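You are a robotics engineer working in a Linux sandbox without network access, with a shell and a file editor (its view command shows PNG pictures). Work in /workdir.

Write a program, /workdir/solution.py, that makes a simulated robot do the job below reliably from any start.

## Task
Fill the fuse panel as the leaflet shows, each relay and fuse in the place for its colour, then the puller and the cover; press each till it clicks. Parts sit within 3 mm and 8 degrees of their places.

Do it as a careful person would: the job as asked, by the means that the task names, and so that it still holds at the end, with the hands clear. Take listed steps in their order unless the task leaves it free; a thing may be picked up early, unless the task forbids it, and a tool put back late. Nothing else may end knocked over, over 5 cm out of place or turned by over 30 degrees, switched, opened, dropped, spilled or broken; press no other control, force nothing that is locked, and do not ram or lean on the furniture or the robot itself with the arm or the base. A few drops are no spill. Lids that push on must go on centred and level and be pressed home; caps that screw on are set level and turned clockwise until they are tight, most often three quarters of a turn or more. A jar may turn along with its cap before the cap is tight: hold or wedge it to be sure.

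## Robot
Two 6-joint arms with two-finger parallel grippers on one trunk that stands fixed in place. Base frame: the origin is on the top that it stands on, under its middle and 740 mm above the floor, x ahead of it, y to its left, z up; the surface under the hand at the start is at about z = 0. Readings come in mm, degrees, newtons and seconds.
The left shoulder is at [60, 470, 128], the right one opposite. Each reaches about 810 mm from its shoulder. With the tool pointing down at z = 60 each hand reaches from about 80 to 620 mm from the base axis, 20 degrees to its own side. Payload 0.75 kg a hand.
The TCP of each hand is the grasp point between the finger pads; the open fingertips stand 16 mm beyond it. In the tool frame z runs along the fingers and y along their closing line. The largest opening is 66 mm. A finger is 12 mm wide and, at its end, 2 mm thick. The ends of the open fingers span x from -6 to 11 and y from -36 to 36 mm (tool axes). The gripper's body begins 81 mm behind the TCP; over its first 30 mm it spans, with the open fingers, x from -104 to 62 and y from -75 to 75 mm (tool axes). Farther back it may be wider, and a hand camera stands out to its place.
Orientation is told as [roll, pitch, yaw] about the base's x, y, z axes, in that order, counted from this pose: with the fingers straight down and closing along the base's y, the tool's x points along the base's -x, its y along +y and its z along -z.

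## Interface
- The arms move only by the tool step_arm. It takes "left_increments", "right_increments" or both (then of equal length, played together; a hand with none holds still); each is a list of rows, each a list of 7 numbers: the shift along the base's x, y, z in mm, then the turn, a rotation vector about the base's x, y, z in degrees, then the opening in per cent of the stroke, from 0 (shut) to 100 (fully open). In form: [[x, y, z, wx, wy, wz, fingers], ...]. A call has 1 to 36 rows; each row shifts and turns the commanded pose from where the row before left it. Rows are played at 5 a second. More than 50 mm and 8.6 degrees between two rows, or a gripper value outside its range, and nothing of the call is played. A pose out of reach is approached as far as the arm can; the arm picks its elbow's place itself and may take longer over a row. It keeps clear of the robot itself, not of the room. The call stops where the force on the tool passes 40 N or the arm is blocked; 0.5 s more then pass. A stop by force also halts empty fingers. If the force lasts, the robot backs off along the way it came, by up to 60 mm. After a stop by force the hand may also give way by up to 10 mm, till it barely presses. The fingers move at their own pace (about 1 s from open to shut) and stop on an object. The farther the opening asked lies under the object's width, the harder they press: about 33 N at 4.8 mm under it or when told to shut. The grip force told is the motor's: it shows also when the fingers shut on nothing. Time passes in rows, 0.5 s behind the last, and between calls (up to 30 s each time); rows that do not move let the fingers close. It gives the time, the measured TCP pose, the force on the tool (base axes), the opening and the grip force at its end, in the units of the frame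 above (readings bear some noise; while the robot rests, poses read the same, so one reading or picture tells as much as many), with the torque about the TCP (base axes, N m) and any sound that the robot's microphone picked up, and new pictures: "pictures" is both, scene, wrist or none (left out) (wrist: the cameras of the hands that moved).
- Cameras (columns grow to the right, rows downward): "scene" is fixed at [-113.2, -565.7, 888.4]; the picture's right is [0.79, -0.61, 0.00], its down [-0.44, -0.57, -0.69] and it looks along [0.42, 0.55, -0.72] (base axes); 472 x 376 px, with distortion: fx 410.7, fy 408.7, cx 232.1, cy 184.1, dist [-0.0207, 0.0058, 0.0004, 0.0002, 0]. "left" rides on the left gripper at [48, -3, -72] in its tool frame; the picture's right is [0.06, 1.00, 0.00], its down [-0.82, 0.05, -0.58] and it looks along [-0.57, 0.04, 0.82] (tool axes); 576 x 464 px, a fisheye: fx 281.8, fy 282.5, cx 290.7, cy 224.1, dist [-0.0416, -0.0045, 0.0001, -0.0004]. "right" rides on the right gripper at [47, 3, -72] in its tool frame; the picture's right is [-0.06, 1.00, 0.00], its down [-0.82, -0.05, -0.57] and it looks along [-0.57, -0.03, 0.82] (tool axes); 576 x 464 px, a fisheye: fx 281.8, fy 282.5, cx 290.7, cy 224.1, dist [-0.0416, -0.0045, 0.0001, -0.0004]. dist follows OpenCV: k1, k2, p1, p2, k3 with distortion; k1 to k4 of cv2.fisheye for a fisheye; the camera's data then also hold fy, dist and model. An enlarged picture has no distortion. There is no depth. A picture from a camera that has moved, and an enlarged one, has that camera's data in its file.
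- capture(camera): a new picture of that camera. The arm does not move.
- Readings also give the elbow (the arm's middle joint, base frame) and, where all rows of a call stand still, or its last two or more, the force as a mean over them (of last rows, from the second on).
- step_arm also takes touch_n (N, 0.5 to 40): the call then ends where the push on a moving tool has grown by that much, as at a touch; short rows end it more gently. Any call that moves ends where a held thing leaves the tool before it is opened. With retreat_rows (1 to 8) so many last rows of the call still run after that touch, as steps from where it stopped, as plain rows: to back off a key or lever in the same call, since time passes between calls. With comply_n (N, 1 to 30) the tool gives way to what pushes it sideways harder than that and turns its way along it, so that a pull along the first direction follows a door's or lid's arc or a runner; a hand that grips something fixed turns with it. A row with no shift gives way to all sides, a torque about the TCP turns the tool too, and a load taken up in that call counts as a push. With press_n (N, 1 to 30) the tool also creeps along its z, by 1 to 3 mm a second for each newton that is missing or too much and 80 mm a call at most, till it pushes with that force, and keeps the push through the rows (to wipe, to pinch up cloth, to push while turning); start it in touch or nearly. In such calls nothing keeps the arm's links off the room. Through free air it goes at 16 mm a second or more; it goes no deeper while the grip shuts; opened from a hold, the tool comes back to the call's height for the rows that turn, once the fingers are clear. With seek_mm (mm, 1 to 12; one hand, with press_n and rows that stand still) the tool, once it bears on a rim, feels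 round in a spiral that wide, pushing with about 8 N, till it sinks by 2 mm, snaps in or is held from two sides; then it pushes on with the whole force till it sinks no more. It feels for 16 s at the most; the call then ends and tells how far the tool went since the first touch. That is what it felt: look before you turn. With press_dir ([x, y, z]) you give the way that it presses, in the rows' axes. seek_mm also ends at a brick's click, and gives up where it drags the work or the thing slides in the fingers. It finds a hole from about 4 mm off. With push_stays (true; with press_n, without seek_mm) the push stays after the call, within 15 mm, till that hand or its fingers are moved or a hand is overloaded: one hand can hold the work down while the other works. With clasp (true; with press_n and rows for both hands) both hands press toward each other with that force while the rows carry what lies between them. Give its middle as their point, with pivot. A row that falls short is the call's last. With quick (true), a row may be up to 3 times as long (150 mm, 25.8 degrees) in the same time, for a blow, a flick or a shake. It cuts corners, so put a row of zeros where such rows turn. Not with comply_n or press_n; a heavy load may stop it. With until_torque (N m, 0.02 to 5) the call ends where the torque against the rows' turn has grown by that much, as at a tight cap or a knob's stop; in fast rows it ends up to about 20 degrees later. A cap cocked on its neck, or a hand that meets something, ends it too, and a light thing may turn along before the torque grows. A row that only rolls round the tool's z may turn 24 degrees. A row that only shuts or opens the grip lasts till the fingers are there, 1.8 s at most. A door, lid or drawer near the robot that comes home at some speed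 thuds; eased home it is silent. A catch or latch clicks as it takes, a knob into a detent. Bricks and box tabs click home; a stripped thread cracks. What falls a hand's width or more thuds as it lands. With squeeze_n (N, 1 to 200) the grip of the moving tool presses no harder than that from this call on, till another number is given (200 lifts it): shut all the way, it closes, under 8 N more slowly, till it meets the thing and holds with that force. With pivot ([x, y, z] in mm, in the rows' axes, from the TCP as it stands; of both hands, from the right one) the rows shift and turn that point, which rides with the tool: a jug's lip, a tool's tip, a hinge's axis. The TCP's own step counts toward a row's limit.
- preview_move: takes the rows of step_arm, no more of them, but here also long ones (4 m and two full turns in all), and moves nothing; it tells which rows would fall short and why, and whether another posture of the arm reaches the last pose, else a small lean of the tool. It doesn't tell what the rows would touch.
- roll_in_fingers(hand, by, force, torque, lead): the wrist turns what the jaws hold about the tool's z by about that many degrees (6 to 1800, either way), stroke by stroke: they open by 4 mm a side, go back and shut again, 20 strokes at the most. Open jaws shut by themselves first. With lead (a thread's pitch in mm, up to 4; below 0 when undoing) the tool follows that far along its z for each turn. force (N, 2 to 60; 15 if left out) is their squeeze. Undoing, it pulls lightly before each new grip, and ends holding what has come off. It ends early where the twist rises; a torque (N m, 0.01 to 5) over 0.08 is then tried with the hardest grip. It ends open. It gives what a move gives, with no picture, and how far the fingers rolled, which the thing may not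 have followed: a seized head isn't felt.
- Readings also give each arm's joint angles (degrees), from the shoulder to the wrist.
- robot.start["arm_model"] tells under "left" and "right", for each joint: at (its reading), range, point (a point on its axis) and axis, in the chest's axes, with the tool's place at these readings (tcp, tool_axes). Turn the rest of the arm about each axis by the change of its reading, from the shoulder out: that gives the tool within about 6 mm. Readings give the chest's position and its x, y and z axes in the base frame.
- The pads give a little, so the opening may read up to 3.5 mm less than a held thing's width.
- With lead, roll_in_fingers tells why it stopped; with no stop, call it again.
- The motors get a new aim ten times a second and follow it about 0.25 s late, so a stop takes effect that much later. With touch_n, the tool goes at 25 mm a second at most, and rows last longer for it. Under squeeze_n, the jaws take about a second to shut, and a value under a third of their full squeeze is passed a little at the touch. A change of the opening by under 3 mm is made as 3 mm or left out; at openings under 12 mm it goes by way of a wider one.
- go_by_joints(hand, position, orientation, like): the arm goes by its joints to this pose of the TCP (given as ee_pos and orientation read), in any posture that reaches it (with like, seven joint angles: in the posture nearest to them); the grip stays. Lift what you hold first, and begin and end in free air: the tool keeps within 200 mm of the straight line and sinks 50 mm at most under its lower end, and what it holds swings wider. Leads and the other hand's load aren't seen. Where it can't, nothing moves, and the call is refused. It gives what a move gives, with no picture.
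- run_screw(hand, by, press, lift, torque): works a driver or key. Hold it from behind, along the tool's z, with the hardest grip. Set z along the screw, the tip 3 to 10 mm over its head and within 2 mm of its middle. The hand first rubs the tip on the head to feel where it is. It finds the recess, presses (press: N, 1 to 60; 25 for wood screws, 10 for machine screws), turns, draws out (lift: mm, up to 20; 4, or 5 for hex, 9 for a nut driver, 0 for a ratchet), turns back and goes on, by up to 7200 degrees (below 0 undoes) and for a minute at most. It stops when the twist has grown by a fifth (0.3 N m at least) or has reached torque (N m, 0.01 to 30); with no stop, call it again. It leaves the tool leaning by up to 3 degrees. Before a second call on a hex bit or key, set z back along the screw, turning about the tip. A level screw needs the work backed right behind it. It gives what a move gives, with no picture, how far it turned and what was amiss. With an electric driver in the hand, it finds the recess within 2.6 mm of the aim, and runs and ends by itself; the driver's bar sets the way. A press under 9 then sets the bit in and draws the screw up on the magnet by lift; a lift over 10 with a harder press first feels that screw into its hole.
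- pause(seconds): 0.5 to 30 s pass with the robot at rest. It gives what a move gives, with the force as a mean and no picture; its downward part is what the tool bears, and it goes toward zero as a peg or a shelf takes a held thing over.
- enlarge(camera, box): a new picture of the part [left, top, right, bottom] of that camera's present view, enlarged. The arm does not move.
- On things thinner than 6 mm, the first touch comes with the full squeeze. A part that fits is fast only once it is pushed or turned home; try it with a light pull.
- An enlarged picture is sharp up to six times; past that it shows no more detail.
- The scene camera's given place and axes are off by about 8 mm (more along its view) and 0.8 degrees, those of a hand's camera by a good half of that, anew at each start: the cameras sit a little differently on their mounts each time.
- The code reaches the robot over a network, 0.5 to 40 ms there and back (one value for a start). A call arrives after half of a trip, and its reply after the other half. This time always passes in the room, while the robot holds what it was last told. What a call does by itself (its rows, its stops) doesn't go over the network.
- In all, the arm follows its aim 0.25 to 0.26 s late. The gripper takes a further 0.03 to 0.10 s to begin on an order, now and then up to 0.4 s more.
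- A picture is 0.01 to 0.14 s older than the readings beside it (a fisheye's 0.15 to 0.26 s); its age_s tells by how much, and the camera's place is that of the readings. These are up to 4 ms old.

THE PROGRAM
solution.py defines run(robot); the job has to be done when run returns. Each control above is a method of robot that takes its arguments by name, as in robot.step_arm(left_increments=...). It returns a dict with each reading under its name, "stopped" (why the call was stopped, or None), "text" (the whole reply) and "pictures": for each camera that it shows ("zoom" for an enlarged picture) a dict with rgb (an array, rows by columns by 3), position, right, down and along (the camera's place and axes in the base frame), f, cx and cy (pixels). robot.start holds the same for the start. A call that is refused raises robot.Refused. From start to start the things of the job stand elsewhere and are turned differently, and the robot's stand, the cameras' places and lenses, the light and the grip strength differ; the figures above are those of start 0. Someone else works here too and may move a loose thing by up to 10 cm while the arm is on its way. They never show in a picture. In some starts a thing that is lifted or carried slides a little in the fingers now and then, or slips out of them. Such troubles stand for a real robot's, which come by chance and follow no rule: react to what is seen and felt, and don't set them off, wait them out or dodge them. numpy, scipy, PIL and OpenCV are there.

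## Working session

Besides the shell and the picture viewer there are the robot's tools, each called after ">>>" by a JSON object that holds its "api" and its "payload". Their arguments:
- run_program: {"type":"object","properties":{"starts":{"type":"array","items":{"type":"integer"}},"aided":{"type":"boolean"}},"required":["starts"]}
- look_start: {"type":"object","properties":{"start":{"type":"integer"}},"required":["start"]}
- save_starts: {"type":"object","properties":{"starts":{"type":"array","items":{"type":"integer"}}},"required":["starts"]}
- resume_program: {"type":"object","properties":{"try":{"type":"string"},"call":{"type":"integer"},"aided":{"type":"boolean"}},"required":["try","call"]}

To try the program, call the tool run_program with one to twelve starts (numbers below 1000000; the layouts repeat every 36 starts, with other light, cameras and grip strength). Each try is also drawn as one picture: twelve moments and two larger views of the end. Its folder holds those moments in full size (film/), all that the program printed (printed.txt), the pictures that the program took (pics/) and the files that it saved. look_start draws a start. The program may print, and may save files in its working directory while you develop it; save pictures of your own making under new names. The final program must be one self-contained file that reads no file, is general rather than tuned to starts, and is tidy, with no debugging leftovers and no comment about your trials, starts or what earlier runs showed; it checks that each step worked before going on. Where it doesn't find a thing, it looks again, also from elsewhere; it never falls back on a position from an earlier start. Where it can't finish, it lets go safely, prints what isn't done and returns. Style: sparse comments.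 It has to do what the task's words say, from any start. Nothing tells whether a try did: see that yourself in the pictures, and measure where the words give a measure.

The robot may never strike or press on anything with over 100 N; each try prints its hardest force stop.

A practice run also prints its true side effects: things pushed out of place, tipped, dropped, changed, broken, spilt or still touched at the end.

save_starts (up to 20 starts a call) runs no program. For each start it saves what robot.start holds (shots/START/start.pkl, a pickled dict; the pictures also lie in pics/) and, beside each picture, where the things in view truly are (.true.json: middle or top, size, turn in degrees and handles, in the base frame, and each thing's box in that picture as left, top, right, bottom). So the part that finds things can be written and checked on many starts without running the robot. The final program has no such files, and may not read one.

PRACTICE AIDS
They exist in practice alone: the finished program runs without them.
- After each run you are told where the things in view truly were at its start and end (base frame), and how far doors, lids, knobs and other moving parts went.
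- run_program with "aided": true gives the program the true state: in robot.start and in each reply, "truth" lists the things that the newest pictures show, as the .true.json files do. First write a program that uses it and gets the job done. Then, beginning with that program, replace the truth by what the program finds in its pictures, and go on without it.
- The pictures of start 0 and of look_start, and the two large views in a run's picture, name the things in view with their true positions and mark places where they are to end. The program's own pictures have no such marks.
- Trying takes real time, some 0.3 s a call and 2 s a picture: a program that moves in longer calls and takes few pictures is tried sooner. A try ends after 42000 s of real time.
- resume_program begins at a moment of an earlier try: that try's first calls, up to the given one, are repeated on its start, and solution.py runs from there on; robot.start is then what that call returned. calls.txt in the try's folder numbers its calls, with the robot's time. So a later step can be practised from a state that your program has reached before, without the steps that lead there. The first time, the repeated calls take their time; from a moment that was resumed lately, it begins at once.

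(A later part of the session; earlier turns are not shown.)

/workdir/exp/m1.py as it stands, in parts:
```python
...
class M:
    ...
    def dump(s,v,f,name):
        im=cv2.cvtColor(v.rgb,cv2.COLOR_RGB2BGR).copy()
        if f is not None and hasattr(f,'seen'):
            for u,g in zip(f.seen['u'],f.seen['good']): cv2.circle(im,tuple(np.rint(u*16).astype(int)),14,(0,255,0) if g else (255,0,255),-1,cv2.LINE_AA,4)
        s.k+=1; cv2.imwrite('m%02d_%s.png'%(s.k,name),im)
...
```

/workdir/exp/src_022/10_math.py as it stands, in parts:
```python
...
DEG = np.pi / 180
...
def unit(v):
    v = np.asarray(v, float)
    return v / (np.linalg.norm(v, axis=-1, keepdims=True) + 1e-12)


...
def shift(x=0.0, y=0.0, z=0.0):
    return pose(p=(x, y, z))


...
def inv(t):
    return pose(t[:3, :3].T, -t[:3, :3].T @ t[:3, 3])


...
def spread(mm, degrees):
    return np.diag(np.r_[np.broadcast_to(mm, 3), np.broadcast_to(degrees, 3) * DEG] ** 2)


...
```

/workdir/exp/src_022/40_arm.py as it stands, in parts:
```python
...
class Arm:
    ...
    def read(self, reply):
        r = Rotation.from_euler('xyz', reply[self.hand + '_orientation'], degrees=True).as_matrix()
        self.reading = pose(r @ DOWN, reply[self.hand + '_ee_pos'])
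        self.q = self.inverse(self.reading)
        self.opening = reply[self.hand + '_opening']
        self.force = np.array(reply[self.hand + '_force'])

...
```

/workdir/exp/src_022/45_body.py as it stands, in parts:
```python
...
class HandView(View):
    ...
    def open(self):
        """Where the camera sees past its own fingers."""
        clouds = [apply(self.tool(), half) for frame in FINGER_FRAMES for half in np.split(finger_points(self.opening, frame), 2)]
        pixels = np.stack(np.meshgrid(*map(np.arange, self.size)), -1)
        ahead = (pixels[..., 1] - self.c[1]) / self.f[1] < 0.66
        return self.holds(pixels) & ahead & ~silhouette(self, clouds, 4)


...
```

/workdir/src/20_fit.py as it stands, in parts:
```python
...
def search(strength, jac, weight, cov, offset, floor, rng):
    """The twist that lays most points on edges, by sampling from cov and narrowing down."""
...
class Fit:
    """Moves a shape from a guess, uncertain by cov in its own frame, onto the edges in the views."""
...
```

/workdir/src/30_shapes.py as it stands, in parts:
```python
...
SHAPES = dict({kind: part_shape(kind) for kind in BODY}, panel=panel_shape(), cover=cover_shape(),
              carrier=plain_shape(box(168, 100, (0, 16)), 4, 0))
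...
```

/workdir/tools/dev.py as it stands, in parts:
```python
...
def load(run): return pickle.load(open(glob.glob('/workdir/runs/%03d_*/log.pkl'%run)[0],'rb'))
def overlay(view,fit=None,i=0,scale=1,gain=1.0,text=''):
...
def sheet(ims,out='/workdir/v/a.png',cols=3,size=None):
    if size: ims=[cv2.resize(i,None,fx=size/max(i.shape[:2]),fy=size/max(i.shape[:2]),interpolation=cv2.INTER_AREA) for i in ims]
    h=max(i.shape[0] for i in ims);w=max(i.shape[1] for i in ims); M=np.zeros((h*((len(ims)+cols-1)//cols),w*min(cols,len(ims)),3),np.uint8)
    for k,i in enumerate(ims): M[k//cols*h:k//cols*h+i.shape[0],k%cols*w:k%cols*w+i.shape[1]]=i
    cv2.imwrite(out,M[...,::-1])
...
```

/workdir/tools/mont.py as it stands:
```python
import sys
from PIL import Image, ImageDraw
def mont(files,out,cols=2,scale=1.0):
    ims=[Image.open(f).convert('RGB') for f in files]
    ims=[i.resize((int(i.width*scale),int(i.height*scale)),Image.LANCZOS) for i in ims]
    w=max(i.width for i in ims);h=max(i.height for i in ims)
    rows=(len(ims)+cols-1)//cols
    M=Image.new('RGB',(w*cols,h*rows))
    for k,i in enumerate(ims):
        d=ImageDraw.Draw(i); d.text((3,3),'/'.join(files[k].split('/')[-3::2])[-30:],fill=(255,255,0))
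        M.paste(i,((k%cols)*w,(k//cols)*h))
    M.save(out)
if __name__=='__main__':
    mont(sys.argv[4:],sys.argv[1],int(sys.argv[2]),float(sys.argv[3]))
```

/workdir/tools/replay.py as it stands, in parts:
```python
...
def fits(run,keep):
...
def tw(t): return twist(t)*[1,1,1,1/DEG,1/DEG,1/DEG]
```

>>> {"api": "run_program", "payload": {"starts": [1,2,3,4,11,13]}}

```text
start 1: the program ran to its end; ended at 1109 s after 767 calls; force stops 0; side effects: none; picture: runs/022_start1/film.png
truly, at the start (base frame, mm): cube relay middle [145.0, 16.0, 14.0], turned 170.0 degrees; cube relay middle [477.0, -198.0, 14.0], turned 157.0 degrees; cube relay middle [473.0, 138.0, 14.0], turned 45.0 degrees; slim relay middle [455.0, -277.0, 8.0], turned 27.0 degrees; slim relay middle [226.0, 158.0, 8.0], turned -117.0 degrees; maxi fuse middle [198.0, 23.0, 4.0], turned -167.0 degrees; maxi fuse middle [170.0, 339.0, 4.0], turned -22.0 degrees; maxi fuse middle [466.0, -111.0, 4.0], turned -60.0 degrees; maxi fuse middle [450.0, 49.0, 4.0], turned -119.0 degrees; maxi fuse middle [121.0, 115.0, 4.0], turned -133.0 degrees; maxi fuse middle [449.0, 229.0, 4.0], turned -94.0 degrees; maxi fuse middle [77.0, 74.0, 4.0], turned -15.0 degrees; maxi fuse middle [272.0, 184.0, 4.0], turned -179.0 degrees; fuse puller middle [388.0, -199.0, 25.0], turned -90.0 degrees; panel cover middle [366.0, 440.0, 38.0], turned 138.0 degrees; relay carrier middle [332.0, -174.0, 8.0], turned -90.0 degrees
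truly, at the end (base frame, mm): cube relay middle [343.0, 107.0, 53.0], turned -89.0 degrees; cube relay middle [343.0, 68.0, 53.0], turned -89.0 degrees; cube relay middle [343.0, 29.0, 53.0], turned -89.0 degrees; slim relay middle [343.0, -3.0, 53.0], turned -90.0 degrees; slim relay middle [343.0, -28.0, 52.0], turned -90.0 degrees; maxi fuse middle [289.0, 112.0, 50.0], turned -90.0 degrees; maxi fuse middle [289.0, 2.0, 50.0], turned 90.0 degrees; maxi fuse middle [289.0, 68.0, 50.0], turned 90.0 degrees; maxi fuse middle [289.0, 46.0, 50.0], turned -90.0 degrees; maxi fuse middle [289.0, 24.0, 50.0], turned -90.0 degrees; maxi fuse middle [288.0, 90.0, 51.0], turned -90.0 degrees; maxi fuse middle [289.0, -20.0, 50.0], turned 90.0 degrees; maxi fuse middle [289.0, -42.0, 50.0], turned -90.0 degrees; fuse puller middle [343.0, -50.0, 53.0], turned -90.0 degrees; panel cover middle [315.0, 35.0, 62.0], turned 90.0 degrees; filter element middle [255.0, -420.0, 31.0], turned -90.0 degrees

start 2: the program ran to its end; ended at 1207 s after 807 calls; force stops 0; side effects: none; picture: runs/022_start2/film.png
truly, at the start (base frame, mm): cube relay middle [455.0, 125.0, 14.0], turned 84.0 degrees; cube relay middle [117.0, -114.0, 14.0], turned -141.0 degrees; cube relay middle [139.0, -178.0, 14.0], turned -139.0 degrees; slim relay middle [153.0, -3.0, 8.0], turned -163.0 degrees; slim relay middle [470.0, -264.0, 8.0], turned 170.0 degrees; maxi fuse middle [383.0, 350.0, 4.0], turned -69.0 degrees; maxi fuse middle [429.0, -21.0, 4.0], turned -102.0 degrees; maxi fuse middle [456.0, 207.0, 4.0], turned 56.0 degrees; maxi fuse middle [430.0, 46.0, 4.0], turned -151.0 degrees; maxi fuse middle [180.0, 320.0, 4.0], turned 100.0 degrees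; maxi fuse middle [331.0, 348.0, 4.0], turned 9.0 degrees; maxi fuse middle [153.0, 46.0, 4.0], turned -11.0 degrees; maxi fuse middle [485.0, 289.0, 4.0], turned 26.0 degrees; fuse puller middle [381.0, -206.0, 25.0], turned -90.0 degrees; panel cover middle [327.0, 481.0, 38.0], turned -179.0 degrees; relay carrier middle [325.0, -180.0, 8.0], turned -90.0 degrees
truly, at the end (base frame, mm): cube relay middle [343.0, 29.0, 52.0], turned -90.0 degrees; cube relay middle [343.0, 68.0, 52.0], turned -89.0 degrees; cube relay middle [343.0, 107.0, 52.0], turned -89.0 degrees; slim relay middle [343.0, -3.0, 52.0], turned -90.0 degrees; slim relay middle [343.0, -28.0, 53.0], turned -90.0 degrees; maxi fuse middle [289.0, 112.0, 50.0], turned 90.0 degrees; maxi fuse middle [289.0, 90.0, 50.0], turned -90.0 degrees; maxi fuse middle [289.0, 68.0, 50.0], turned 90.0 degrees; maxi fuse middle [289.0, 46.0, 50.0], turned 90.0 degrees; maxi fuse middle [289.0, 24.0, 50.0], turned -90.0 degrees; maxi fuse middle [289.0, 2.0, 50.0], turned 90.0 degrees; maxi fuse middle [289.0, -20.0, 50.0], turned 90.0 degrees; maxi fuse middle [289.0, -42.0, 50.0], turned 90.0 degrees; fuse puller middle [343.0, -50.0, 53.0], turned 90.0 degrees; panel cover middle [315.0, 35.0, 62.0], turned -90.0 degrees; filter element middle [255.0, -420.0, 31.0], turned -90.0 degrees

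start 3: the program ran to its end; ended at 1342 s after 943 calls; force stops 1, the hardest at 40 N; side effects: none; picture: runs/022_start3/film.png
truly, at the start (base frame, mm): cube relay middle [449.0, -41.0, 14.0], turned 119.0 degrees; cube relay middle [227.0, -291.0, 14.0], turned 13.0 degrees; cube relay middle [348.0, -171.0, 14.0], turned -49.0 degrees; slim relay middle [472.0, -140.0, 8.0], turned 40.0 degrees; slim relay middle [461.0, 24.0, 8.0], turned 155.0 degrees; maxi fuse middle [228.0, 148.0, 4.0], turned -93.0 degrees; maxi fuse middle [456.0, 138.0, 4.0], turned -61.0 degrees; maxi fuse middle [269.0, 350.0, 4.0], turned -145.0 degrees; maxi fuse middle [212.0, -33.0, 4.0], turned 155.0 degrees; maxi fuse middle [204.0, 24.0, 4.0], turned -159.0 degrees; maxi fuse middle [134.0, 64.0, 4.0], turned 36.0 degrees; maxi fuse middle [56.0, 118.0, 4.0], turned -169.0 degrees; maxi fuse middle [478.0, 236.0, 4.0], turned 91.0 degrees; fuse puller middle [243.0, -202.0, 25.0], turned -108.0 degrees; panel cover middle [310.0, 465.0, 38.0], turned -3.0 degrees; spare fuse middle [325.0, 218.0, 21.0], turned -90.0 degrees
truly, at the end (base frame, mm): cube relay middle [343.0, 29.0, 53.0], turned -90.0 degrees; cube relay middle [343.0, 68.0, 52.0], turned -90.0 degrees; cube relay middle [343.0, 107.0, 53.0], turned -90.0 degrees; slim relay middle [343.0, -3.0, 52.0], turned -90.0 degrees; slim relay middle [343.0, -28.0, 53.0], turned -91.0 degrees; maxi fuse middle [289.0, -20.0, 50.0], turned 90.0 degrees; maxi fuse middle [289.0, 90.0, 50.0], turned 90.0 degrees; maxi fuse middle [289.0, 68.0, 51.0], turned -90.0 degrees; maxi fuse middle [289.0, 46.0, 50.0], turned -90.0 degrees; maxi fuse middle [289.0, 24.0, 50.0], turned -90.0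 degrees; maxi fuse middle [289.0, 2.0, 50.0], turned 90.0 degrees; maxi fuse middle [289.0, 112.0, 50.0], turned -90.0 degrees; maxi fuse middle [289.0, -42.0, 50.0], turned -90.0 degrees; fuse puller middle [343.0, -50.0, 54.0], turned -90.0 degrees; panel cover middle [310.0, 465.0, 38.0], turned -3.0 degrees; filter element middle [255.0, -420.0, 31.0], turned -90.0 degrees
black cube: it does not lie as expected
white puller: it did not click
white puller: it does not lie as expected
white puller: it does not lie as expected
white puller: it does not lie as expected
Giving up: not all things are to be found. Not done: white puller, clear cover

start 4: the program ran to its end; ended at 1047 s after 729 calls; force stops 0; side effects: none; picture: runs/022_start4/film.png
truly, at the start (base frame, mm): cube relay middle [157.0, -281.0, 14.0], turned -149.0 degrees; cube relay middle [429.0, -272.0, 14.0], turned -167.0 degrees; cube relay middle [188.0, 161.0, 14.0], turned -107.0 degrees; slim relay middle [453.0, -209.0, 8.0], turned -117.0 degrees; slim relay middle [419.0, 101.0, 8.0], turned 0.0 degrees; maxi fuse middle [369.0, 177.0, 7.0], turned 89.0 degrees; maxi fuse middle [147.0, 3.0, 4.0], turned -164.0 degrees; maxi fuse middle [479.0, 124.0, 4.0], turned 102.0 degrees; maxi fuse middle [442.0, 233.0, 4.0], turned -19.0 degrees; maxi fuse middle [441.0, -6.0, 4.0], turned 132.0 degrees; maxi fuse middle [473.0, 169.0, 4.0], turned -44.0 degrees; maxi fuse middle [465.0, 279.0, 4.0], turned -100.0 degrees; maxi fuse middle [138.0, 84.0, 4.0], turned -16.0 degrees; fuse puller middle [386.0, -238.0, 25.0], turned -84.0 degrees; panel cover middle [471.0, 438.0, 38.0], turned -86.0 degrees; spare fuse middle [325.0, 218.0, 21.0], turned -90.0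 degrees
truly, at the end (base frame, mm): cube relay middle [343.0, 107.0, 53.0], turned -90.0 degrees; cube relay middle [343.0, 68.0, 52.0], turned -90.0 degrees; cube relay middle [343.0, 29.0, 52.0], turned -90.0 degrees; slim relay middle [343.0, -3.0, 52.0], turned -90.0 degrees; slim relay middle [343.0, -28.0, 52.0], turned -90.0 degrees; maxi fuse middle [289.0, 112.0, 50.0], turned -90.0 degrees; maxi fuse middle [289.0, 90.0, 50.0], turned -90.0 degrees; maxi fuse middle [289.0, 68.0, 50.0], turned -90.0 degrees; maxi fuse middle [289.0, -42.0, 50.0], turned 90.0 degrees; maxi fuse middle [289.0, 24.0, 50.0], turned 90.0 degrees; maxi fuse middle [289.0, 2.0, 50.0], turned 90.0 degrees; maxi fuse middle [289.0, -20.0, 51.0], turned -90.0 degrees; maxi fuse middle [289.0, 46.0, 50.0], turned 90.0 degrees; fuse puller middle [343.0, -50.0, 53.0], turned 90.0 degrees; panel cover middle [315.0, 35.0, 62.0], turned 90.0 degrees; filter element middle [255.0, -420.0, 31.0], turned -90.0 degrees
purple slim: it does not lie as expected

start 11: the program ran to its end; ended at 1063 s after 780 calls; force stops 0; side effects: none; picture: runs/022_start11/film.png
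truly, at the start (base frame, mm): cube relay middle [392.0, -224.0, 14.0], turned 59.0 degrees; cube relay middle [479.0, 39.0, 14.0], turned 70.0 degrees; cube relay middle [355.0, -305.0, 14.0], turned 65.0 degrees; slim relay middle [471.0, -199.0, 8.0], turned 89.0 degrees; slim relay middle [189.0, 120.0, 8.0], turned -173.0 degrees; maxi fuse middle [195.0, 209.0, 4.0], turned -98.0 degrees; maxi fuse middle [101.0, 270.0, 4.0], turned -107.0 degrees; maxi fuse middle [343.0, 183.0, 10.0], turned -109.0 degrees; maxi fuse middle [460.0, 105.0, 4.0], turned -143.0 degrees; maxi fuse middle [427.0, 32.0, 4.0], turned 88.0 degrees; maxi fuse middle [189.0, -39.0, 4.0], turned -105.0 degrees; maxi fuse middle [170.0, 47.0, 4.0], turned 178.0 degrees; maxi fuse middle [340.0, 161.0, 10.0], turned 89.0 degrees; fuse puller middle [326.0, -192.0, 25.0], turned -86.0 degrees; panel cover middle [366.0, 430.0, 38.0], turned -158.0 degrees; spare fuse middle [325.0, 218.0, 21.0], turned -90.0 degrees
truly, at the end (base frame, mm): cube relay middle [343.0, 29.0, 53.0], turned -90.0 degrees; cube relay middle [343.0, 68.0, 52.0], turned -90.0 degrees; cube relay middle [343.0, 107.0, 53.0], turned -90.0 degrees; slim relay middle [343.0, -3.0, 52.0], turned -90.0 degrees; slim relay middle [343.0, -28.0, 52.0], turned -91.0 degrees; maxi fuse middle [289.0, 112.0, 50.0], turned -90.0 degrees; maxi fuse middle [289.0, 2.0, 50.0], turned -90.0 degrees; maxi fuse middle [289.0, 68.0, 50.0], turned 90.0 degrees; maxi fuse middle [288.0, 46.0, 51.0], turned -90.0 degrees; maxi fuse middle [289.0, 24.0, 50.0], turned -90.0 degrees; maxi fuse middle [289.0, 90.0, 50.0], turned -90.0 degrees; maxi fuse middle [289.0, -20.0, 50.0], turned -90.0 degrees; maxi fuse middle [289.0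, -42.0, 50.0], turned 90.0 degrees; fuse puller middle [343.0, -50.0, 53.0], turned -90.0 degrees; panel cover middle [315.0, 35.0, 62.0], turned -90.0 degrees; filter element middle [255.0, -420.0, 31.0], turned -90.0 degrees

start 13: the program ran to its end; ended at 1193 s after 806 calls; force stops 0; side effects: none; picture: runs/022_start13/film.png
truly, at the start (base frame, mm): cube relay middle [246.0, -239.0, 14.0], turned -108.0 degrees; cube relay middle [322.0, -350.0, 14.0], turned -103.0 degrees; cube relay middle [149.0, -139.0, 14.0], turned 132.0 degrees; slim relay middle [456.0, -21.0, 8.0], turned 99.0 degrees; slim relay middle [113.0, -203.0, 8.0], turned -170.0 degrees; maxi fuse middle [390.0, 119.0, 6.0], turned 43.0 degrees; maxi fuse middle [200.0, 54.0, 4.0], turned 132.0 degrees; maxi fuse middle [174.0, 137.0, 4.0], turned -110.0 degrees; maxi fuse middle [454.0, 176.0, 4.0], turned -82.0 degrees; maxi fuse middle [280.0, 286.0, 4.0], turned -111.0 degrees; maxi fuse middle [210.0, -57.0, 4.0], turned 47.0 degrees; maxi fuse middle [174.0, 325.0, 4.0], turned 156.0 degrees; maxi fuse middle [457.0, 111.0, 4.0], turned 96.0 degrees; fuse puller middle [431.0, -225.0, 25.0], turned -84.0 degrees; panel cover middle [417.0, 414.0, 38.0], turned -176.0 degrees; spare fuse middle [325.0, 168.0, 21.0], turned -90.0 degrees
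truly, at the end (base frame, mm): cube relay middle [343.0, 57.0, 53.0], turned -89.0 degrees; cube relay middle [343.0, 18.0, 53.0], turned -89.0 degrees; cube relay middle [343.0, -21.0, 52.0], turned -90.0 degrees; slim relay middle [343.0, -53.0, 52.0], turned -90.0 degrees; slim relay middle [343.0, -78.0, 52.0], turned -90.0 degrees; maxi fuse middle [289.0, 62.0, 50.0], turned 90.0 degrees; maxi fuse middle [289.0, -48.0, 50.0], turned -90.0 degrees; maxi fuse middle [289.0, 18.0, 50.0], turned 90.0 degrees; maxi fuse middle [289.0, -92.0, 50.0], turned 90.0 degrees; maxi fuse middle [289.0, -26.0, 50.0], turned -90.0 degrees; maxi fuse middle [289.0, 40.0, 50.0], turned -90.0 degrees; maxi fuse middle [289.0, -70.0, 50.0], turned -90.0 degrees; maxi fuse middle [289.0, -4.0, 50.0], turned -90.0 degrees; fuse puller middle [343.0, -100.0, 53.0], turned 90.0 degrees; panel cover middle [315.0, -15.0, 62.0], turned -90.0 degrees; filter cap middle [365.0, -450.0, 47.0], turned -90.0 degrees
purple slim: it sits badly in the fingers
purple slim: it sits badly in the fingers
purple slim: it does not lie as expected
green fuse: it does not lie as expected
```

```bash
cd /workdir
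cp -r src /workdir/exp/src_022; sed -n '/INSTALL 13/,$p' runs/022_start3/trace.txt | grep -v "fit_cover" | cut -c1-200 | head -44; for s in 1 2 3 4 11 13; do echo $s $(grep "snap" runs/022_start$s/trace.txt | grep -v "push 0" | sed 's/.*push \([0-9]*\) \[.*\] \[.* \([0-9.-]*\) *\] \[.snap.*/\1:\2/' | tr '\n' ' '); done
```

```text
[721] INSTALL 13 ('puller', 'white', 28, -85) t=1059 real=1009 wait=954
[721]   examine white?[262, 283, 26]0.55
[724]     fit sight left 0.86 n494 [-1.6  0.4 -1.9  0.1  0.1 -0.1]
[725]     fit pullers left 0.39 n15 [-4.2 -2.4  0.1  0.1 -0.2  0.8]
[725]     seen 
[725]   examine white?[371, 222, 25]0.52
[727]     fit sight left 0.86 n232 [-1.3  1.  -1.1 -0.1 -0.3 -0.1]
[728]     fit pullers left 0.36 n14 [ 4.4  0.   0.1 -0.   0.3  0.8]
[728]     seen 
[728]   examine white?[238, -201, 24]0.79
[731]     fit sight right 0.82 n538 [-1.5 -1.4 -1.   0.1  0.1  0.3]
[732]     fit pullers right 0.92 n36 [-1.2  0.5  0.  -0.  -0.1  4.5]
[732]     seen white[237, -200, 24]0.92
[732]   pick white[237, -200, 24]0.92 right axis 0 open+10 tilt 1 skew 0
[734]     fit pick right 0.88 n111 [-1.5  1.1  0.3  0.7  0.6  0.5]
[736]     line_up [0.7 0.3 0.6]
[738]     grip right 0.0 12.2 31.5 [2.  1.2 6.4]
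[740]     fit look_in_hand right 0.95 n159 [ 0.5 -0.  -3.  -3.3 -0.5 -0.2]
[740]   plug in right axis 0 depth 15.1 yaw 90
[742]     fit look_in_hand right 0.88 n145 [ 0.   0.2 -0.5 -0.4  0.   0.1]
[743]     fit sight right 0.79 n344 [-1.1  0.2  0.   0.2 -0.5  0.2]
[747]     line_up [ 0.3 -0.1  1.4]
[749]     fit sight right 0.84 n339 [ 0.2  0.  -0.   0.   0.  -0. ]
[751]     push 6 [ 0.1  1.2  8.7  0.5 -0.2  0. ] [ 1.3  2.  14.7] [] 
[752]     push 12 [ 0.1  1.7  8.6  0.7 -0.2  0. ] [ 1.4  1.6 19.7] [] 
[753]     push 19 [-0.2  1.8  8.4  0.8 -0.  -0.1] [ 0.8 -0.2 23.4] [] 
[754]     push 26 [-0.3  1.9  8.4  0.8  0.1 -0.1] [-0.1 -2.5 26.2] [] 
[755]     push 32 [-0.3  2.3  8.1  1.   0.1 -0.2] [ 4.8  4.5 32.2] [] 
[756]     push 38 [-0.5  3.   7.6  1.2  0.2 -0.3] [ 5.1  6.9 36.9] [] 
[757]     push 0 [ 0.   2.5  7.7  1.2  0.2 -0.4] [0.8 0.4 1. ] [] 
[758]     fit look_in_hand right 0.84 n113 [-0.2 -1.5  0.9 -3.7 -0.5 -0. ]
[760]   press home
[761]     grip right 0.0 0.0 23.7 [ 0.5  1.8 -3.2]
[763]     line_up [ 0.  -0.4 -0.4]
[765]     push 12 [-4.2 -4.   7.8 -8.1  0.2 -0.5] [ 0.8 -0.5  2.7] [] 
[766]     push 20 [ -5.3 -10.9  -0.5  -9.5   1.5  -1.1] [-2.1 -7.2  6.3] [] 
[767]     push 26 [ -5.9 -12.3  -3.1  -9.5   2.1  -1.4] [-1.  -6.1 10. ] [] 
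[768]     push 32 [ -5.8 -17.2  -7.9 -10.4   3.   -1.9] [-1.1 -8.9 14.6] [] 
[769]     push 37 [ -6.8 -20.3 -11.5 -10.9   3.7  -2.1] [ -3.5 -12.2  16.2] [] 
[770]     push 44 [ -8.6 -22.3 -15.6 -11.1   4.6  -2.4] [ 0.3 -8.8 21.3] [] 
[772]     STOPPED stopped in row 2 (right hand): the force on the tool passed its limit at 40 N (the readings are from after the stop); the commanded pose is now the measured one
[772]     push 52 [ -8.1 -27.3 -20.2 -11.8   5.2  -2.5] [1.3 2.1 0.4] [] stopped in row 2 (right hand): the force on the tool passed its limit at 40 N (the readings are from after the stop); the comma
[773]     push 0 [ -8.4 -27.7 -20.  -11.9   5.4  -2.5] [-1.7 -3.8 -1.1] [] 
[774] TROUBLE it did not click
1 32: 26:22.8 26:26.7 26: 26:24.1 19:17.8 26: 19: 19:12.9 19: 26:23.7 19:15.9 19:14.8 26: 19:
2 26:21.2 26:23.2 26:21.9 26:21.8 32:29.3 12:12.3 19:19.5 19:18.1 19:17.9 19:18.6 19:14.9 26:24.9 19: 12:14.2 38:31.8
3 26:25.1 26:25.9 19:18.4 26:21.3 26:23.5 26:23.1 19:17.4 12:10.8 32:31.8 19:15.3 12:7.9 19:18.4 19:16.7
4 26: 26:23.8 26:24.6 32:26.3 26:22.5 19:17.2 19:16.3 19:17.3 26:24.3 26:19.8 32:30.1 12:9.4 19:17.5 32:26.4 32:30.3
11 26:22.7 26:22.3 26:24.3 26:19.8 32:28.3 26:21.1 19:17.4 19:13.6 19:17.7 26:23.9 19:18.9 19:14.5 19:15.4 38:29.1 38:31.5
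13 26:23.7 26:23.5 26:23.4 38:32.7 32:29.1 26: 19:18.6 19:17.2 26:21.9 19:17.1 26:24.2 32:27.6 26:24.4 12:10.6 26:19.2
```

```bash
cd /workdir && sed -n '/INSTALL 3 /,/INSTALL 4 /p' runs/022_start13/trace.txt | grep -v "fit sight\|line_up" | cut -c1-170 | head -60; grep -c "plugged False" runs/022_start*/trace.txt; grep -c "press home" runs/022_start*/trace.txt
```

```text
[182] INSTALL 3 ('slim', 'purple', 28, -38) t=250 real=260 wait=239
[182]   examine purple?[456, -27, 11]0.96
[185]     seen purple[457, -28, 8]0.85
[185]   pick purple[457, -28, 8]0.85 left axis 0 open+10 tilt 20 skew 0
[188]     fit pick left 0.91 n115 [ 1.8  0.1 -0.3  0.2 -0.3  0.2]
[194]     grip left 0.0 21.7 33.2 [-6.2  6.3  1.2]
[196]     fit look_in_hand left 0.92 n112 [ 0.7 -0.2 -0.6 -2.  -0.8 -1.2]
[196]   hand over at [210.   0. 120.]
[198]     fit look_in_hand left 0.92 n116 [-0.  -0.   0.   0.4 -0.  -0.2]
[202]     fit hand_over right 0.72 n101 [ 3.1  4.6 -0.9  0.1 -0.1  1. ]
[208]     grip right 0.0 14.4 32.9 [-0.5 -3.5  2.7]
[213]     fit look_in_hand right 0.92 n143 [-2.2  0.7  2.6  2.3  2.3  0.2]
[213]     stripe 0 0.55
[213] TROUBLE it sits badly in the fingers
[213]   recover
[214]   set down [190.   0.  35.]
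[221]   examine purple[185, 0, 19]0.90
[225]     seen yellow[204, -63, 4]1.00 yellow[202, 49, 4]0.98 purple[187, 3, 13]0.86
[225]   pick purple[187, 3, 13]0.86 left axis 0 open+10 tilt 10 skew 0
[227]     fit pick left 0.73 n74 [-0.3  3.1 -3.1 -0.1 -0.1 -0. ]
[231]     grip left 0.0 21.7 32.7 [ 0.  -2.9  6. ]
[233]     fit look_in_hand left 0.50 n62 [-0.3 -0.8  0.4 -3.6  0.7 -0.3]
[233]     fit look_in_hand left 0.82 n138 [ 0.4 -1.2 -9.7  0.2 -1.  -0. ]
[233]     stripe 0 0.46
[233] TROUBLE it sits badly in the fingers
[233]   recover
[234]   set down [186.5  -4.6  32.9]
[240]   examine purple[187, 2, 26]0.90
[243]     seen yellow[204, -63, 4]0.99 yellow[202, 49, 4]0.99 purple[187, 4, 12]0.79
[243]   pick purple[187, 4, 12]0.79 left axis 1 open+10 tilt 0 skew 0
[245]     fit pick left 0.51 n66 [-4.2  0.6 -2.1 -0.1 -0.3  0. ]
[245] TROUBLE it does not lie as expected
[245]   recover
[247]   examine purple?[187, 4, 12]0.79
[250]     seen yellow[202, 49, 4]0.99 yellow[204, -64, 4]0.95 purple[190, -3, 13]0.93
[250]   pick purple[190, -3, 13]0.93 right axis 1 open+10 tilt 0 skew 0
[253]     fit pick right 0.83 n93 [-2.2  5.9  6.4 -0.1 -0.2  1.5]
[257]     grip right 0.0 14.1 32.9 [0.9 3.2 4.9]
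[259]     fit look_in_hand right 0.87 n138 [-1.7 -0.2  4.6 -1.1  0.9 -0.4]
[259]     stripe 0 1.04
[259]   plug in right axis 1 depth 14.7 yaw 1
[261]     fit look_in_hand right 0.77 n123 [-0.   0.   0.1  0.2 -1.1  0.2]
[261]     stripe 0 0.94
[268]     push 6 [ 0.7 -0.   5.2  0.1 -0.1 -0. ] [-0.5  0.3 10.3] [] 
[269]     push 12 [ 0.7  0.1  4.4  0.2 -0.2 -0. ] [ 0.5  0.1 15.3] [] 
[270]     push 19 [ 0.6  0.   4.   0.3 -0.2 -0. ] [ 3.2  4.2 21.2] [] 
[271]     push 26 [ 0.5  0.1  3.5  0.3  0.  -0.1] [ 2.2  3.  24.4] [] 
[272]     push 32 [ 0.7 -0.1  2.5  0.4  0.  -0.1] [ 3.8  3.7 27.6] [] 
[273]     push 38 [ 0.5  0.1 -1.   0.2  0.1 -0.1] [ 5.   6.3 32.7] ['snap'] 
[274]     push 0 [ 0.6 -0.1 -0.7  0.2  0.1 -0.1] [ 2.   0.2 -0.6] ['snap'] 
[276]   plugged True
[276] INSTALL 4 ('slim', 'teal', 28, -63) t=388 real=392 wait=362
runs/022_start1/trace.txt:1
runs/022_start11/trace.txt:1
runs/022_start13/trace.txt:0
runs/022_start2/trace.txt:2
runs/022_start3/trace.txt:0
runs/022_start4/trace.txt:0
runs/022_start1/trace.txt:0
runs/022_start11/trace.txt:0
runs/022_start13/trace.txt:0
runs/022_start2/trace.txt:1
runs/022_start3/trace.txt:1
runs/022_start4/trace.txt:0
```

```bash
cd /workdir && ls runs/022_start3/t07[7-9]*.jpg runs/022_start3/t08*.jpg | head -20 | xargs -n1 basename | tr '\n' ' '; python3 tools/mont.py v/a.jpg 3 0.8 runs/022_start3/t0734_pick.jpg runs/022_start3/t0740_look_in_hand.jpg runs/022_start3/t0742_look_in_hand.jpg runs/022_start3/t0749_sight.jpg runs/022_start3/t0758_look_in_hand.jpg $(ls runs/022_start3/t07[7-9]*close.jpg | head -1)
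```

```text
t0778_sight.jpg t0779_close.jpg t0779_pullers.jpg t0781_sight.jpg t0782_close.jpg t0784_sight.jpg t0785_close.jpg t0806_sight.jpg t0807_close.jpg t0810_sight.jpg t0811_close.jpg t0811_pullers.jpg t0813_pick.jpg t0817_sight.jpg t0818_close.jpg t0818_pullers.jpg t0821_sight.jpg t0822_close.jpg t0824_sight.jpg t0825_close.jpg 
```

View /workdir/v/a.jpg

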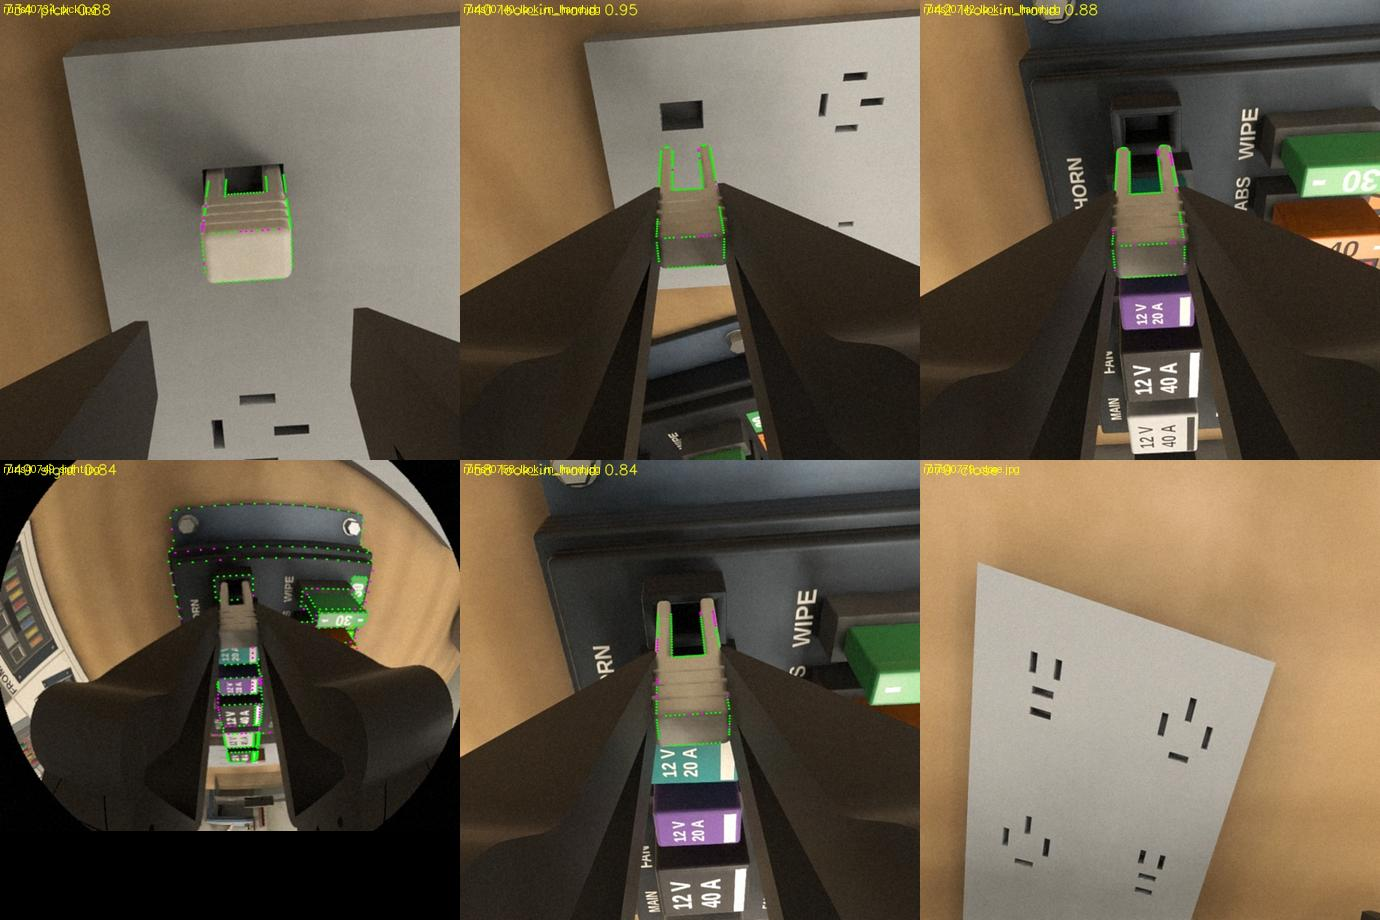

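```bash
cd /workdir && cat > tools/bias.py <<'E'
import re,sys,glob,numpy as np
np.set_printoptions(precision=1,suppress=True,linewidth=170)
R={}
for f in sum([sorted(glob.glob(f'/workdir/runs/{r}*/trace.txt')) for r in sys.argv[1:]],[]):
    for l in open(f):
        if 'INSTALL' in l: kind=re.search(r"\('(\w+)'",l)[1]
        if 'plug in' in l: m=re.search(r'plug in (\w+) axis (\d) depth ([\d.-]+) yaw (\d+)',l); first=None
        if 'push 6 ' in l: first=np.array(re.search(r'\[([^]]*)\]',l[l.index('push'):])[1].split(),float)
        if 'push 0' in l and 'snap' in l:
            v=np.array(re.search(r'\[([^]]*)\]',l[l.index('push'):])[1].split(),float)
            R.setdefault((kind,m[1],m[2],round(int(m[4])/90)*90),[]).append(v)
            if kind=='puller': print(f[14:25],m.groups(),first,v)
for k in sorted(R): a=np.array(R[k]); print(k,len(a),a.mean(0)[:3],a.std(0)[:3])
E
python3 tools/bias.py 022; for s in 1 2 4 11 13; do sed -n '/INSTALL 13/,/INSTALL 14/p' runs/022_start$s/trace.txt | grep "fit pick\|fit look\|plugged\|press" | cut -c1-100; echo; done
```

```text
022_start1/ ('right', '0', '17.4', '90') [-0.  -0.3  9.3  0.2 -0.1  0.1] [ 0.2 -2.4 -5.  -0.5 -0.1  0.3]
022_start11 ('right', '0', '18.2', '89') [-0.3  2.4  1.4  0.3 -0.   0.2] [-0.3  3.3 -4.4  1.   1.1 -0.8]
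022_start13 ('right', '0', '20.8', '90') [ 0.3  0.3  1.1 -0.   0.   0.2] [ 0.   0.1  0.1 -0.  -0.1  0.3]
022_start2/ ('right', '0', '15.7', '89') [ 0.9  0.5  9.   0.7 -0.4 -0.2] [-2.6  1.2 13.  -8.8  2.7  0.6]
022_start4/ ('right', '0', '15.1', '90') [ 0.1 -0.5  9.4  0.3 -0.1 -0.2] [ 0.5 -2.4 -4.  -0.3  0.4 -0.5]
('cover', 'left', '0', 90) 5 [-0.5 -0.3 -0.4] [0.6 0.7 0.3]
('cube', 'left', '1', 0) 17 [ 0.2 -0.2 -0.2] [0.3 0.5 0.4]
('cube', 'right', '1', 0) 1 [0.1 0.1 0.1] [0. 0. 0.]
('fuse', 'left', '1', 0) 22 [0.  0.1 0.1] [0.7 0.4 0.7]
('fuse', 'right', '1', 0) 24 [ 0.2 -0.   0. ] [0.6 0.5 0.4]
('fuse', 'right', '1', 180) 2 [-0.7  0.1 -0.3] [0.  0.1 0.2]
('puller', 'right', '0', 90) 5 [-0.4 -0.  -0.1] [1.1 2.2 6.8]
('slim', 'left', '1', 0) 3 [ 0.1 -0.3 -0.1] [0.6 0.2 0.8]
('slim', 'left', '1', 180) 1 [-0.2 -0.6 -0.9] [0. 0. 0.]
('slim', 'right', '1', 0) 8 [ 0.4 -0.  -0.6] [0.5 0.1 0.2]
[707]     fit pick right 0.94 n108 [-0.5 -1.6 -1.  -1.2 -0.1  0.4]
[713]     fit look_in_hand right 0.87 n144 [ 0.1 -0.1 -0.6  2.9  0.3 -0.4]
[715]     fit look_in_hand right 0.91 n149 [ 0.1 -0.4 -1.   0.4 -0.2  0.1]
[728]   plugged True

[697]     fit pick right 0.91 n129 [-0.1  0.8  2.4  0.3  0.2 -0.6]
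[703]     fit look_in_hand right 0.93 n156 [ 0.  -0.9 -1.   0.4 -0.4  0.7]
[706]     fit look_in_hand right 0.91 n148 [-0.2  0.9 -1.4 -0.5  0.2  0.1]
[718]   plugged False
[720]     fit look_in_hand right 0.74 n112 [-0.  -0.6 -0.6 -2.   0.5 -0.4]
[720]     fit look_in_hand right 0.75 n112 [-0.1  0.6 -3.6 -2.7  0.5 -0.5]
[734]     fit look_in_hand right 0.91 n106 [-0.9 -1.6 -0.5 -5.2  1.6  0.2]
[736]   press home
[743]   plugged True

[662]     fit pick right 0.91 n86 [-0.8  0.5 -0.3  0.5 -0.2 -0.4]
[668]     fit look_in_hand right 0.84 n135 [-0.1 -0.5 -2.9 -3.5 -0.1 -0.2]
[671]     fit look_in_hand right 0.89 n146 [ 0.3  0.2  0.5 -0.1 -0.2 -0.2]
[691]   plugged True

[707]     fit pick right 0.75 n91 [-0.   1.6 -1.8  0.5  0.6  0.5]
[713]     fit look_in_hand right 0.83 n130 [ 0.1  0.1  0.2 -3.1  0.1  0.2]
[715]     fit look_in_hand right 0.84 n130 [-0.2  1.  -2.2 -0.7  0.3  0.1]
[734]   plugged True

[741]     fit pick right 0.93 n114 [-1.2 -2.6 -3.2 -1.6  0.2 -0.3]
[747]     fit look_in_hand right 0.82 n139 [-0.7  2.5  3.   3.4  2.3 -0.3]
[750]     fit look_in_hand right 0.81 n139 [-0.2 -0.2  0.7  0.1  1.   0.2]
[763]   plugged True
```

```bash
cd /workdir && cat > exp/p6.py <<'E'
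exec(open('/workdir/tools/replay.py').read())
import os
C=[('022_start1',715,[0.2,-2.4,-5,-.5,-.1,.3]),('022_start4',671,[.5,-2.4,-4,-.3,.4,-.5]),('022_start11',715,[-.3,3.3,-4.4,1,1.1,-.8]),('022_start13',750,[0,.1,.1,0,-.1,.3]),('021_start0',59,[-.2,-1,-2,-.6,-.5,.3])]
if not os.path.exists('/workdir/exp/pf2.pkl'):
    L=[]
    for r,n,o in C:
        F=fits(r,lambda e:e['kind']=='puller' and e['who'] in('look_in_hand','pick') and n-12<e['n']<=n)
        L.append(F)
    pickle.dump(L,open('/workdir/exp/pf2.pkl','wb'))
L=pickle.load(open('/workdir/exp/pf2.pkl','rb'))
ims=[]
for F,(r,n,o) in zip(L,C):
    e=F[-1]; first=[f for f in F if f['who']=='look_in_hand'][0]
    d=np.array(o[:3]); 
    # the seat's axes in the hold's own frame are the puller's own (either way round): take the sign that lies along the sight
    sight=unit(inv(e['at'])[:3,:3]@(e['at'][:3,3]-e['cam'][:3,3])); d[1]=abs(d[1])*np.sign(sight[1])
    true=e['at']@shift(*-d); e['true']=true
    print(r,'sight',sight,'guess from pick',first['guess'][:3,3],'fit',e['at'][:3,3],'true',true[:3,3],'tilt guess %.1f fit %.1f'%tuple(np.arctan2(-t[0,2],-t[2,2])/DEG for t in (first['guess'],e['at'])))
    f=Fit(SHAPES['puller'],true,spread(.3,3),[e['view']],e['screens'],floor=.03,searches=1); print('   ',round(f.share,2),round(e['share'],2),tw(inv(true)@f.at),f.swell)
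    im=overlay(e['view'],f,scale=2); u=(f.seen['u'].mean(0)*2).astype(int); ims.append(im[max(u[1]-260,0):u[1]+240,u[0]-150:u[0]+150])
pickle.dump(L,open('/workdir/exp/pf2.pkl','wb'))
sheet(ims,'/workdir/v/a.jpg',5)
E
python3 exp/p6.py
```

```text
022_start1 sight [-0.03 -0.41 -0.91] guess from pick [ 3.1  0.  40. ] fit [ 2.64  0.12 41.68] true [ 4.75 -0.05 36.55] tilt guess 0.0 fit 3.3
    0.92 0.91 [ 0.15 -0.27  0.   -1.27 -0.09  0.12] -0.05683937218390379
022_start4 sight [ 0.01 -0.39 -0.92] guess from pick [ 3.1  0.  40. ] fit [ 3.83  0.41 42.43] true [ 5.99 -0.08 38.29] tilt guess -0.0 fit 3.5
    0.71 0.89 [ 0.15 -0.64  0.27  4.33  0.55 -0.31] -0.004310549885743607
022_start11 sight [ 0.01  0.41 -0.91] guess from pick [ 3.1  0.  40. ] fit [ 2.11  0.14 42.  ] true [ 5.11 -0.21 37.4 ] tilt guess -0.0 fit 3.8
    0.69 0.84 [-0.21  1.05  0.42  1.2  -0.47 -0.25] 0.011148877272535555
022_start13 sight [-0.02  0.41 -0.91] guess from pick [ 3.1  0.  40. ] fit [ 5.79 -0.52 36.33] true [ 5.9  -0.52 36.43] tilt guess 0.0 fit 3.3
    0.8 0.81 [-0.01  0.15  0.01  0.83  0.04 -0.02] 0.05886375388127437
021_start0 sight [-0.02 -0.28 -0.96] guess from pick [-0.55  0.   31.68] fit [-1.89 -0.36 33.84] true [-0.62 -0.12 32.01] tilt guess -10.0 fit -8.2
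    0.81 0.84 [-0.11 -0.48  0.19 -0.23 -0.35 -0.18] 0.046524589151267
```

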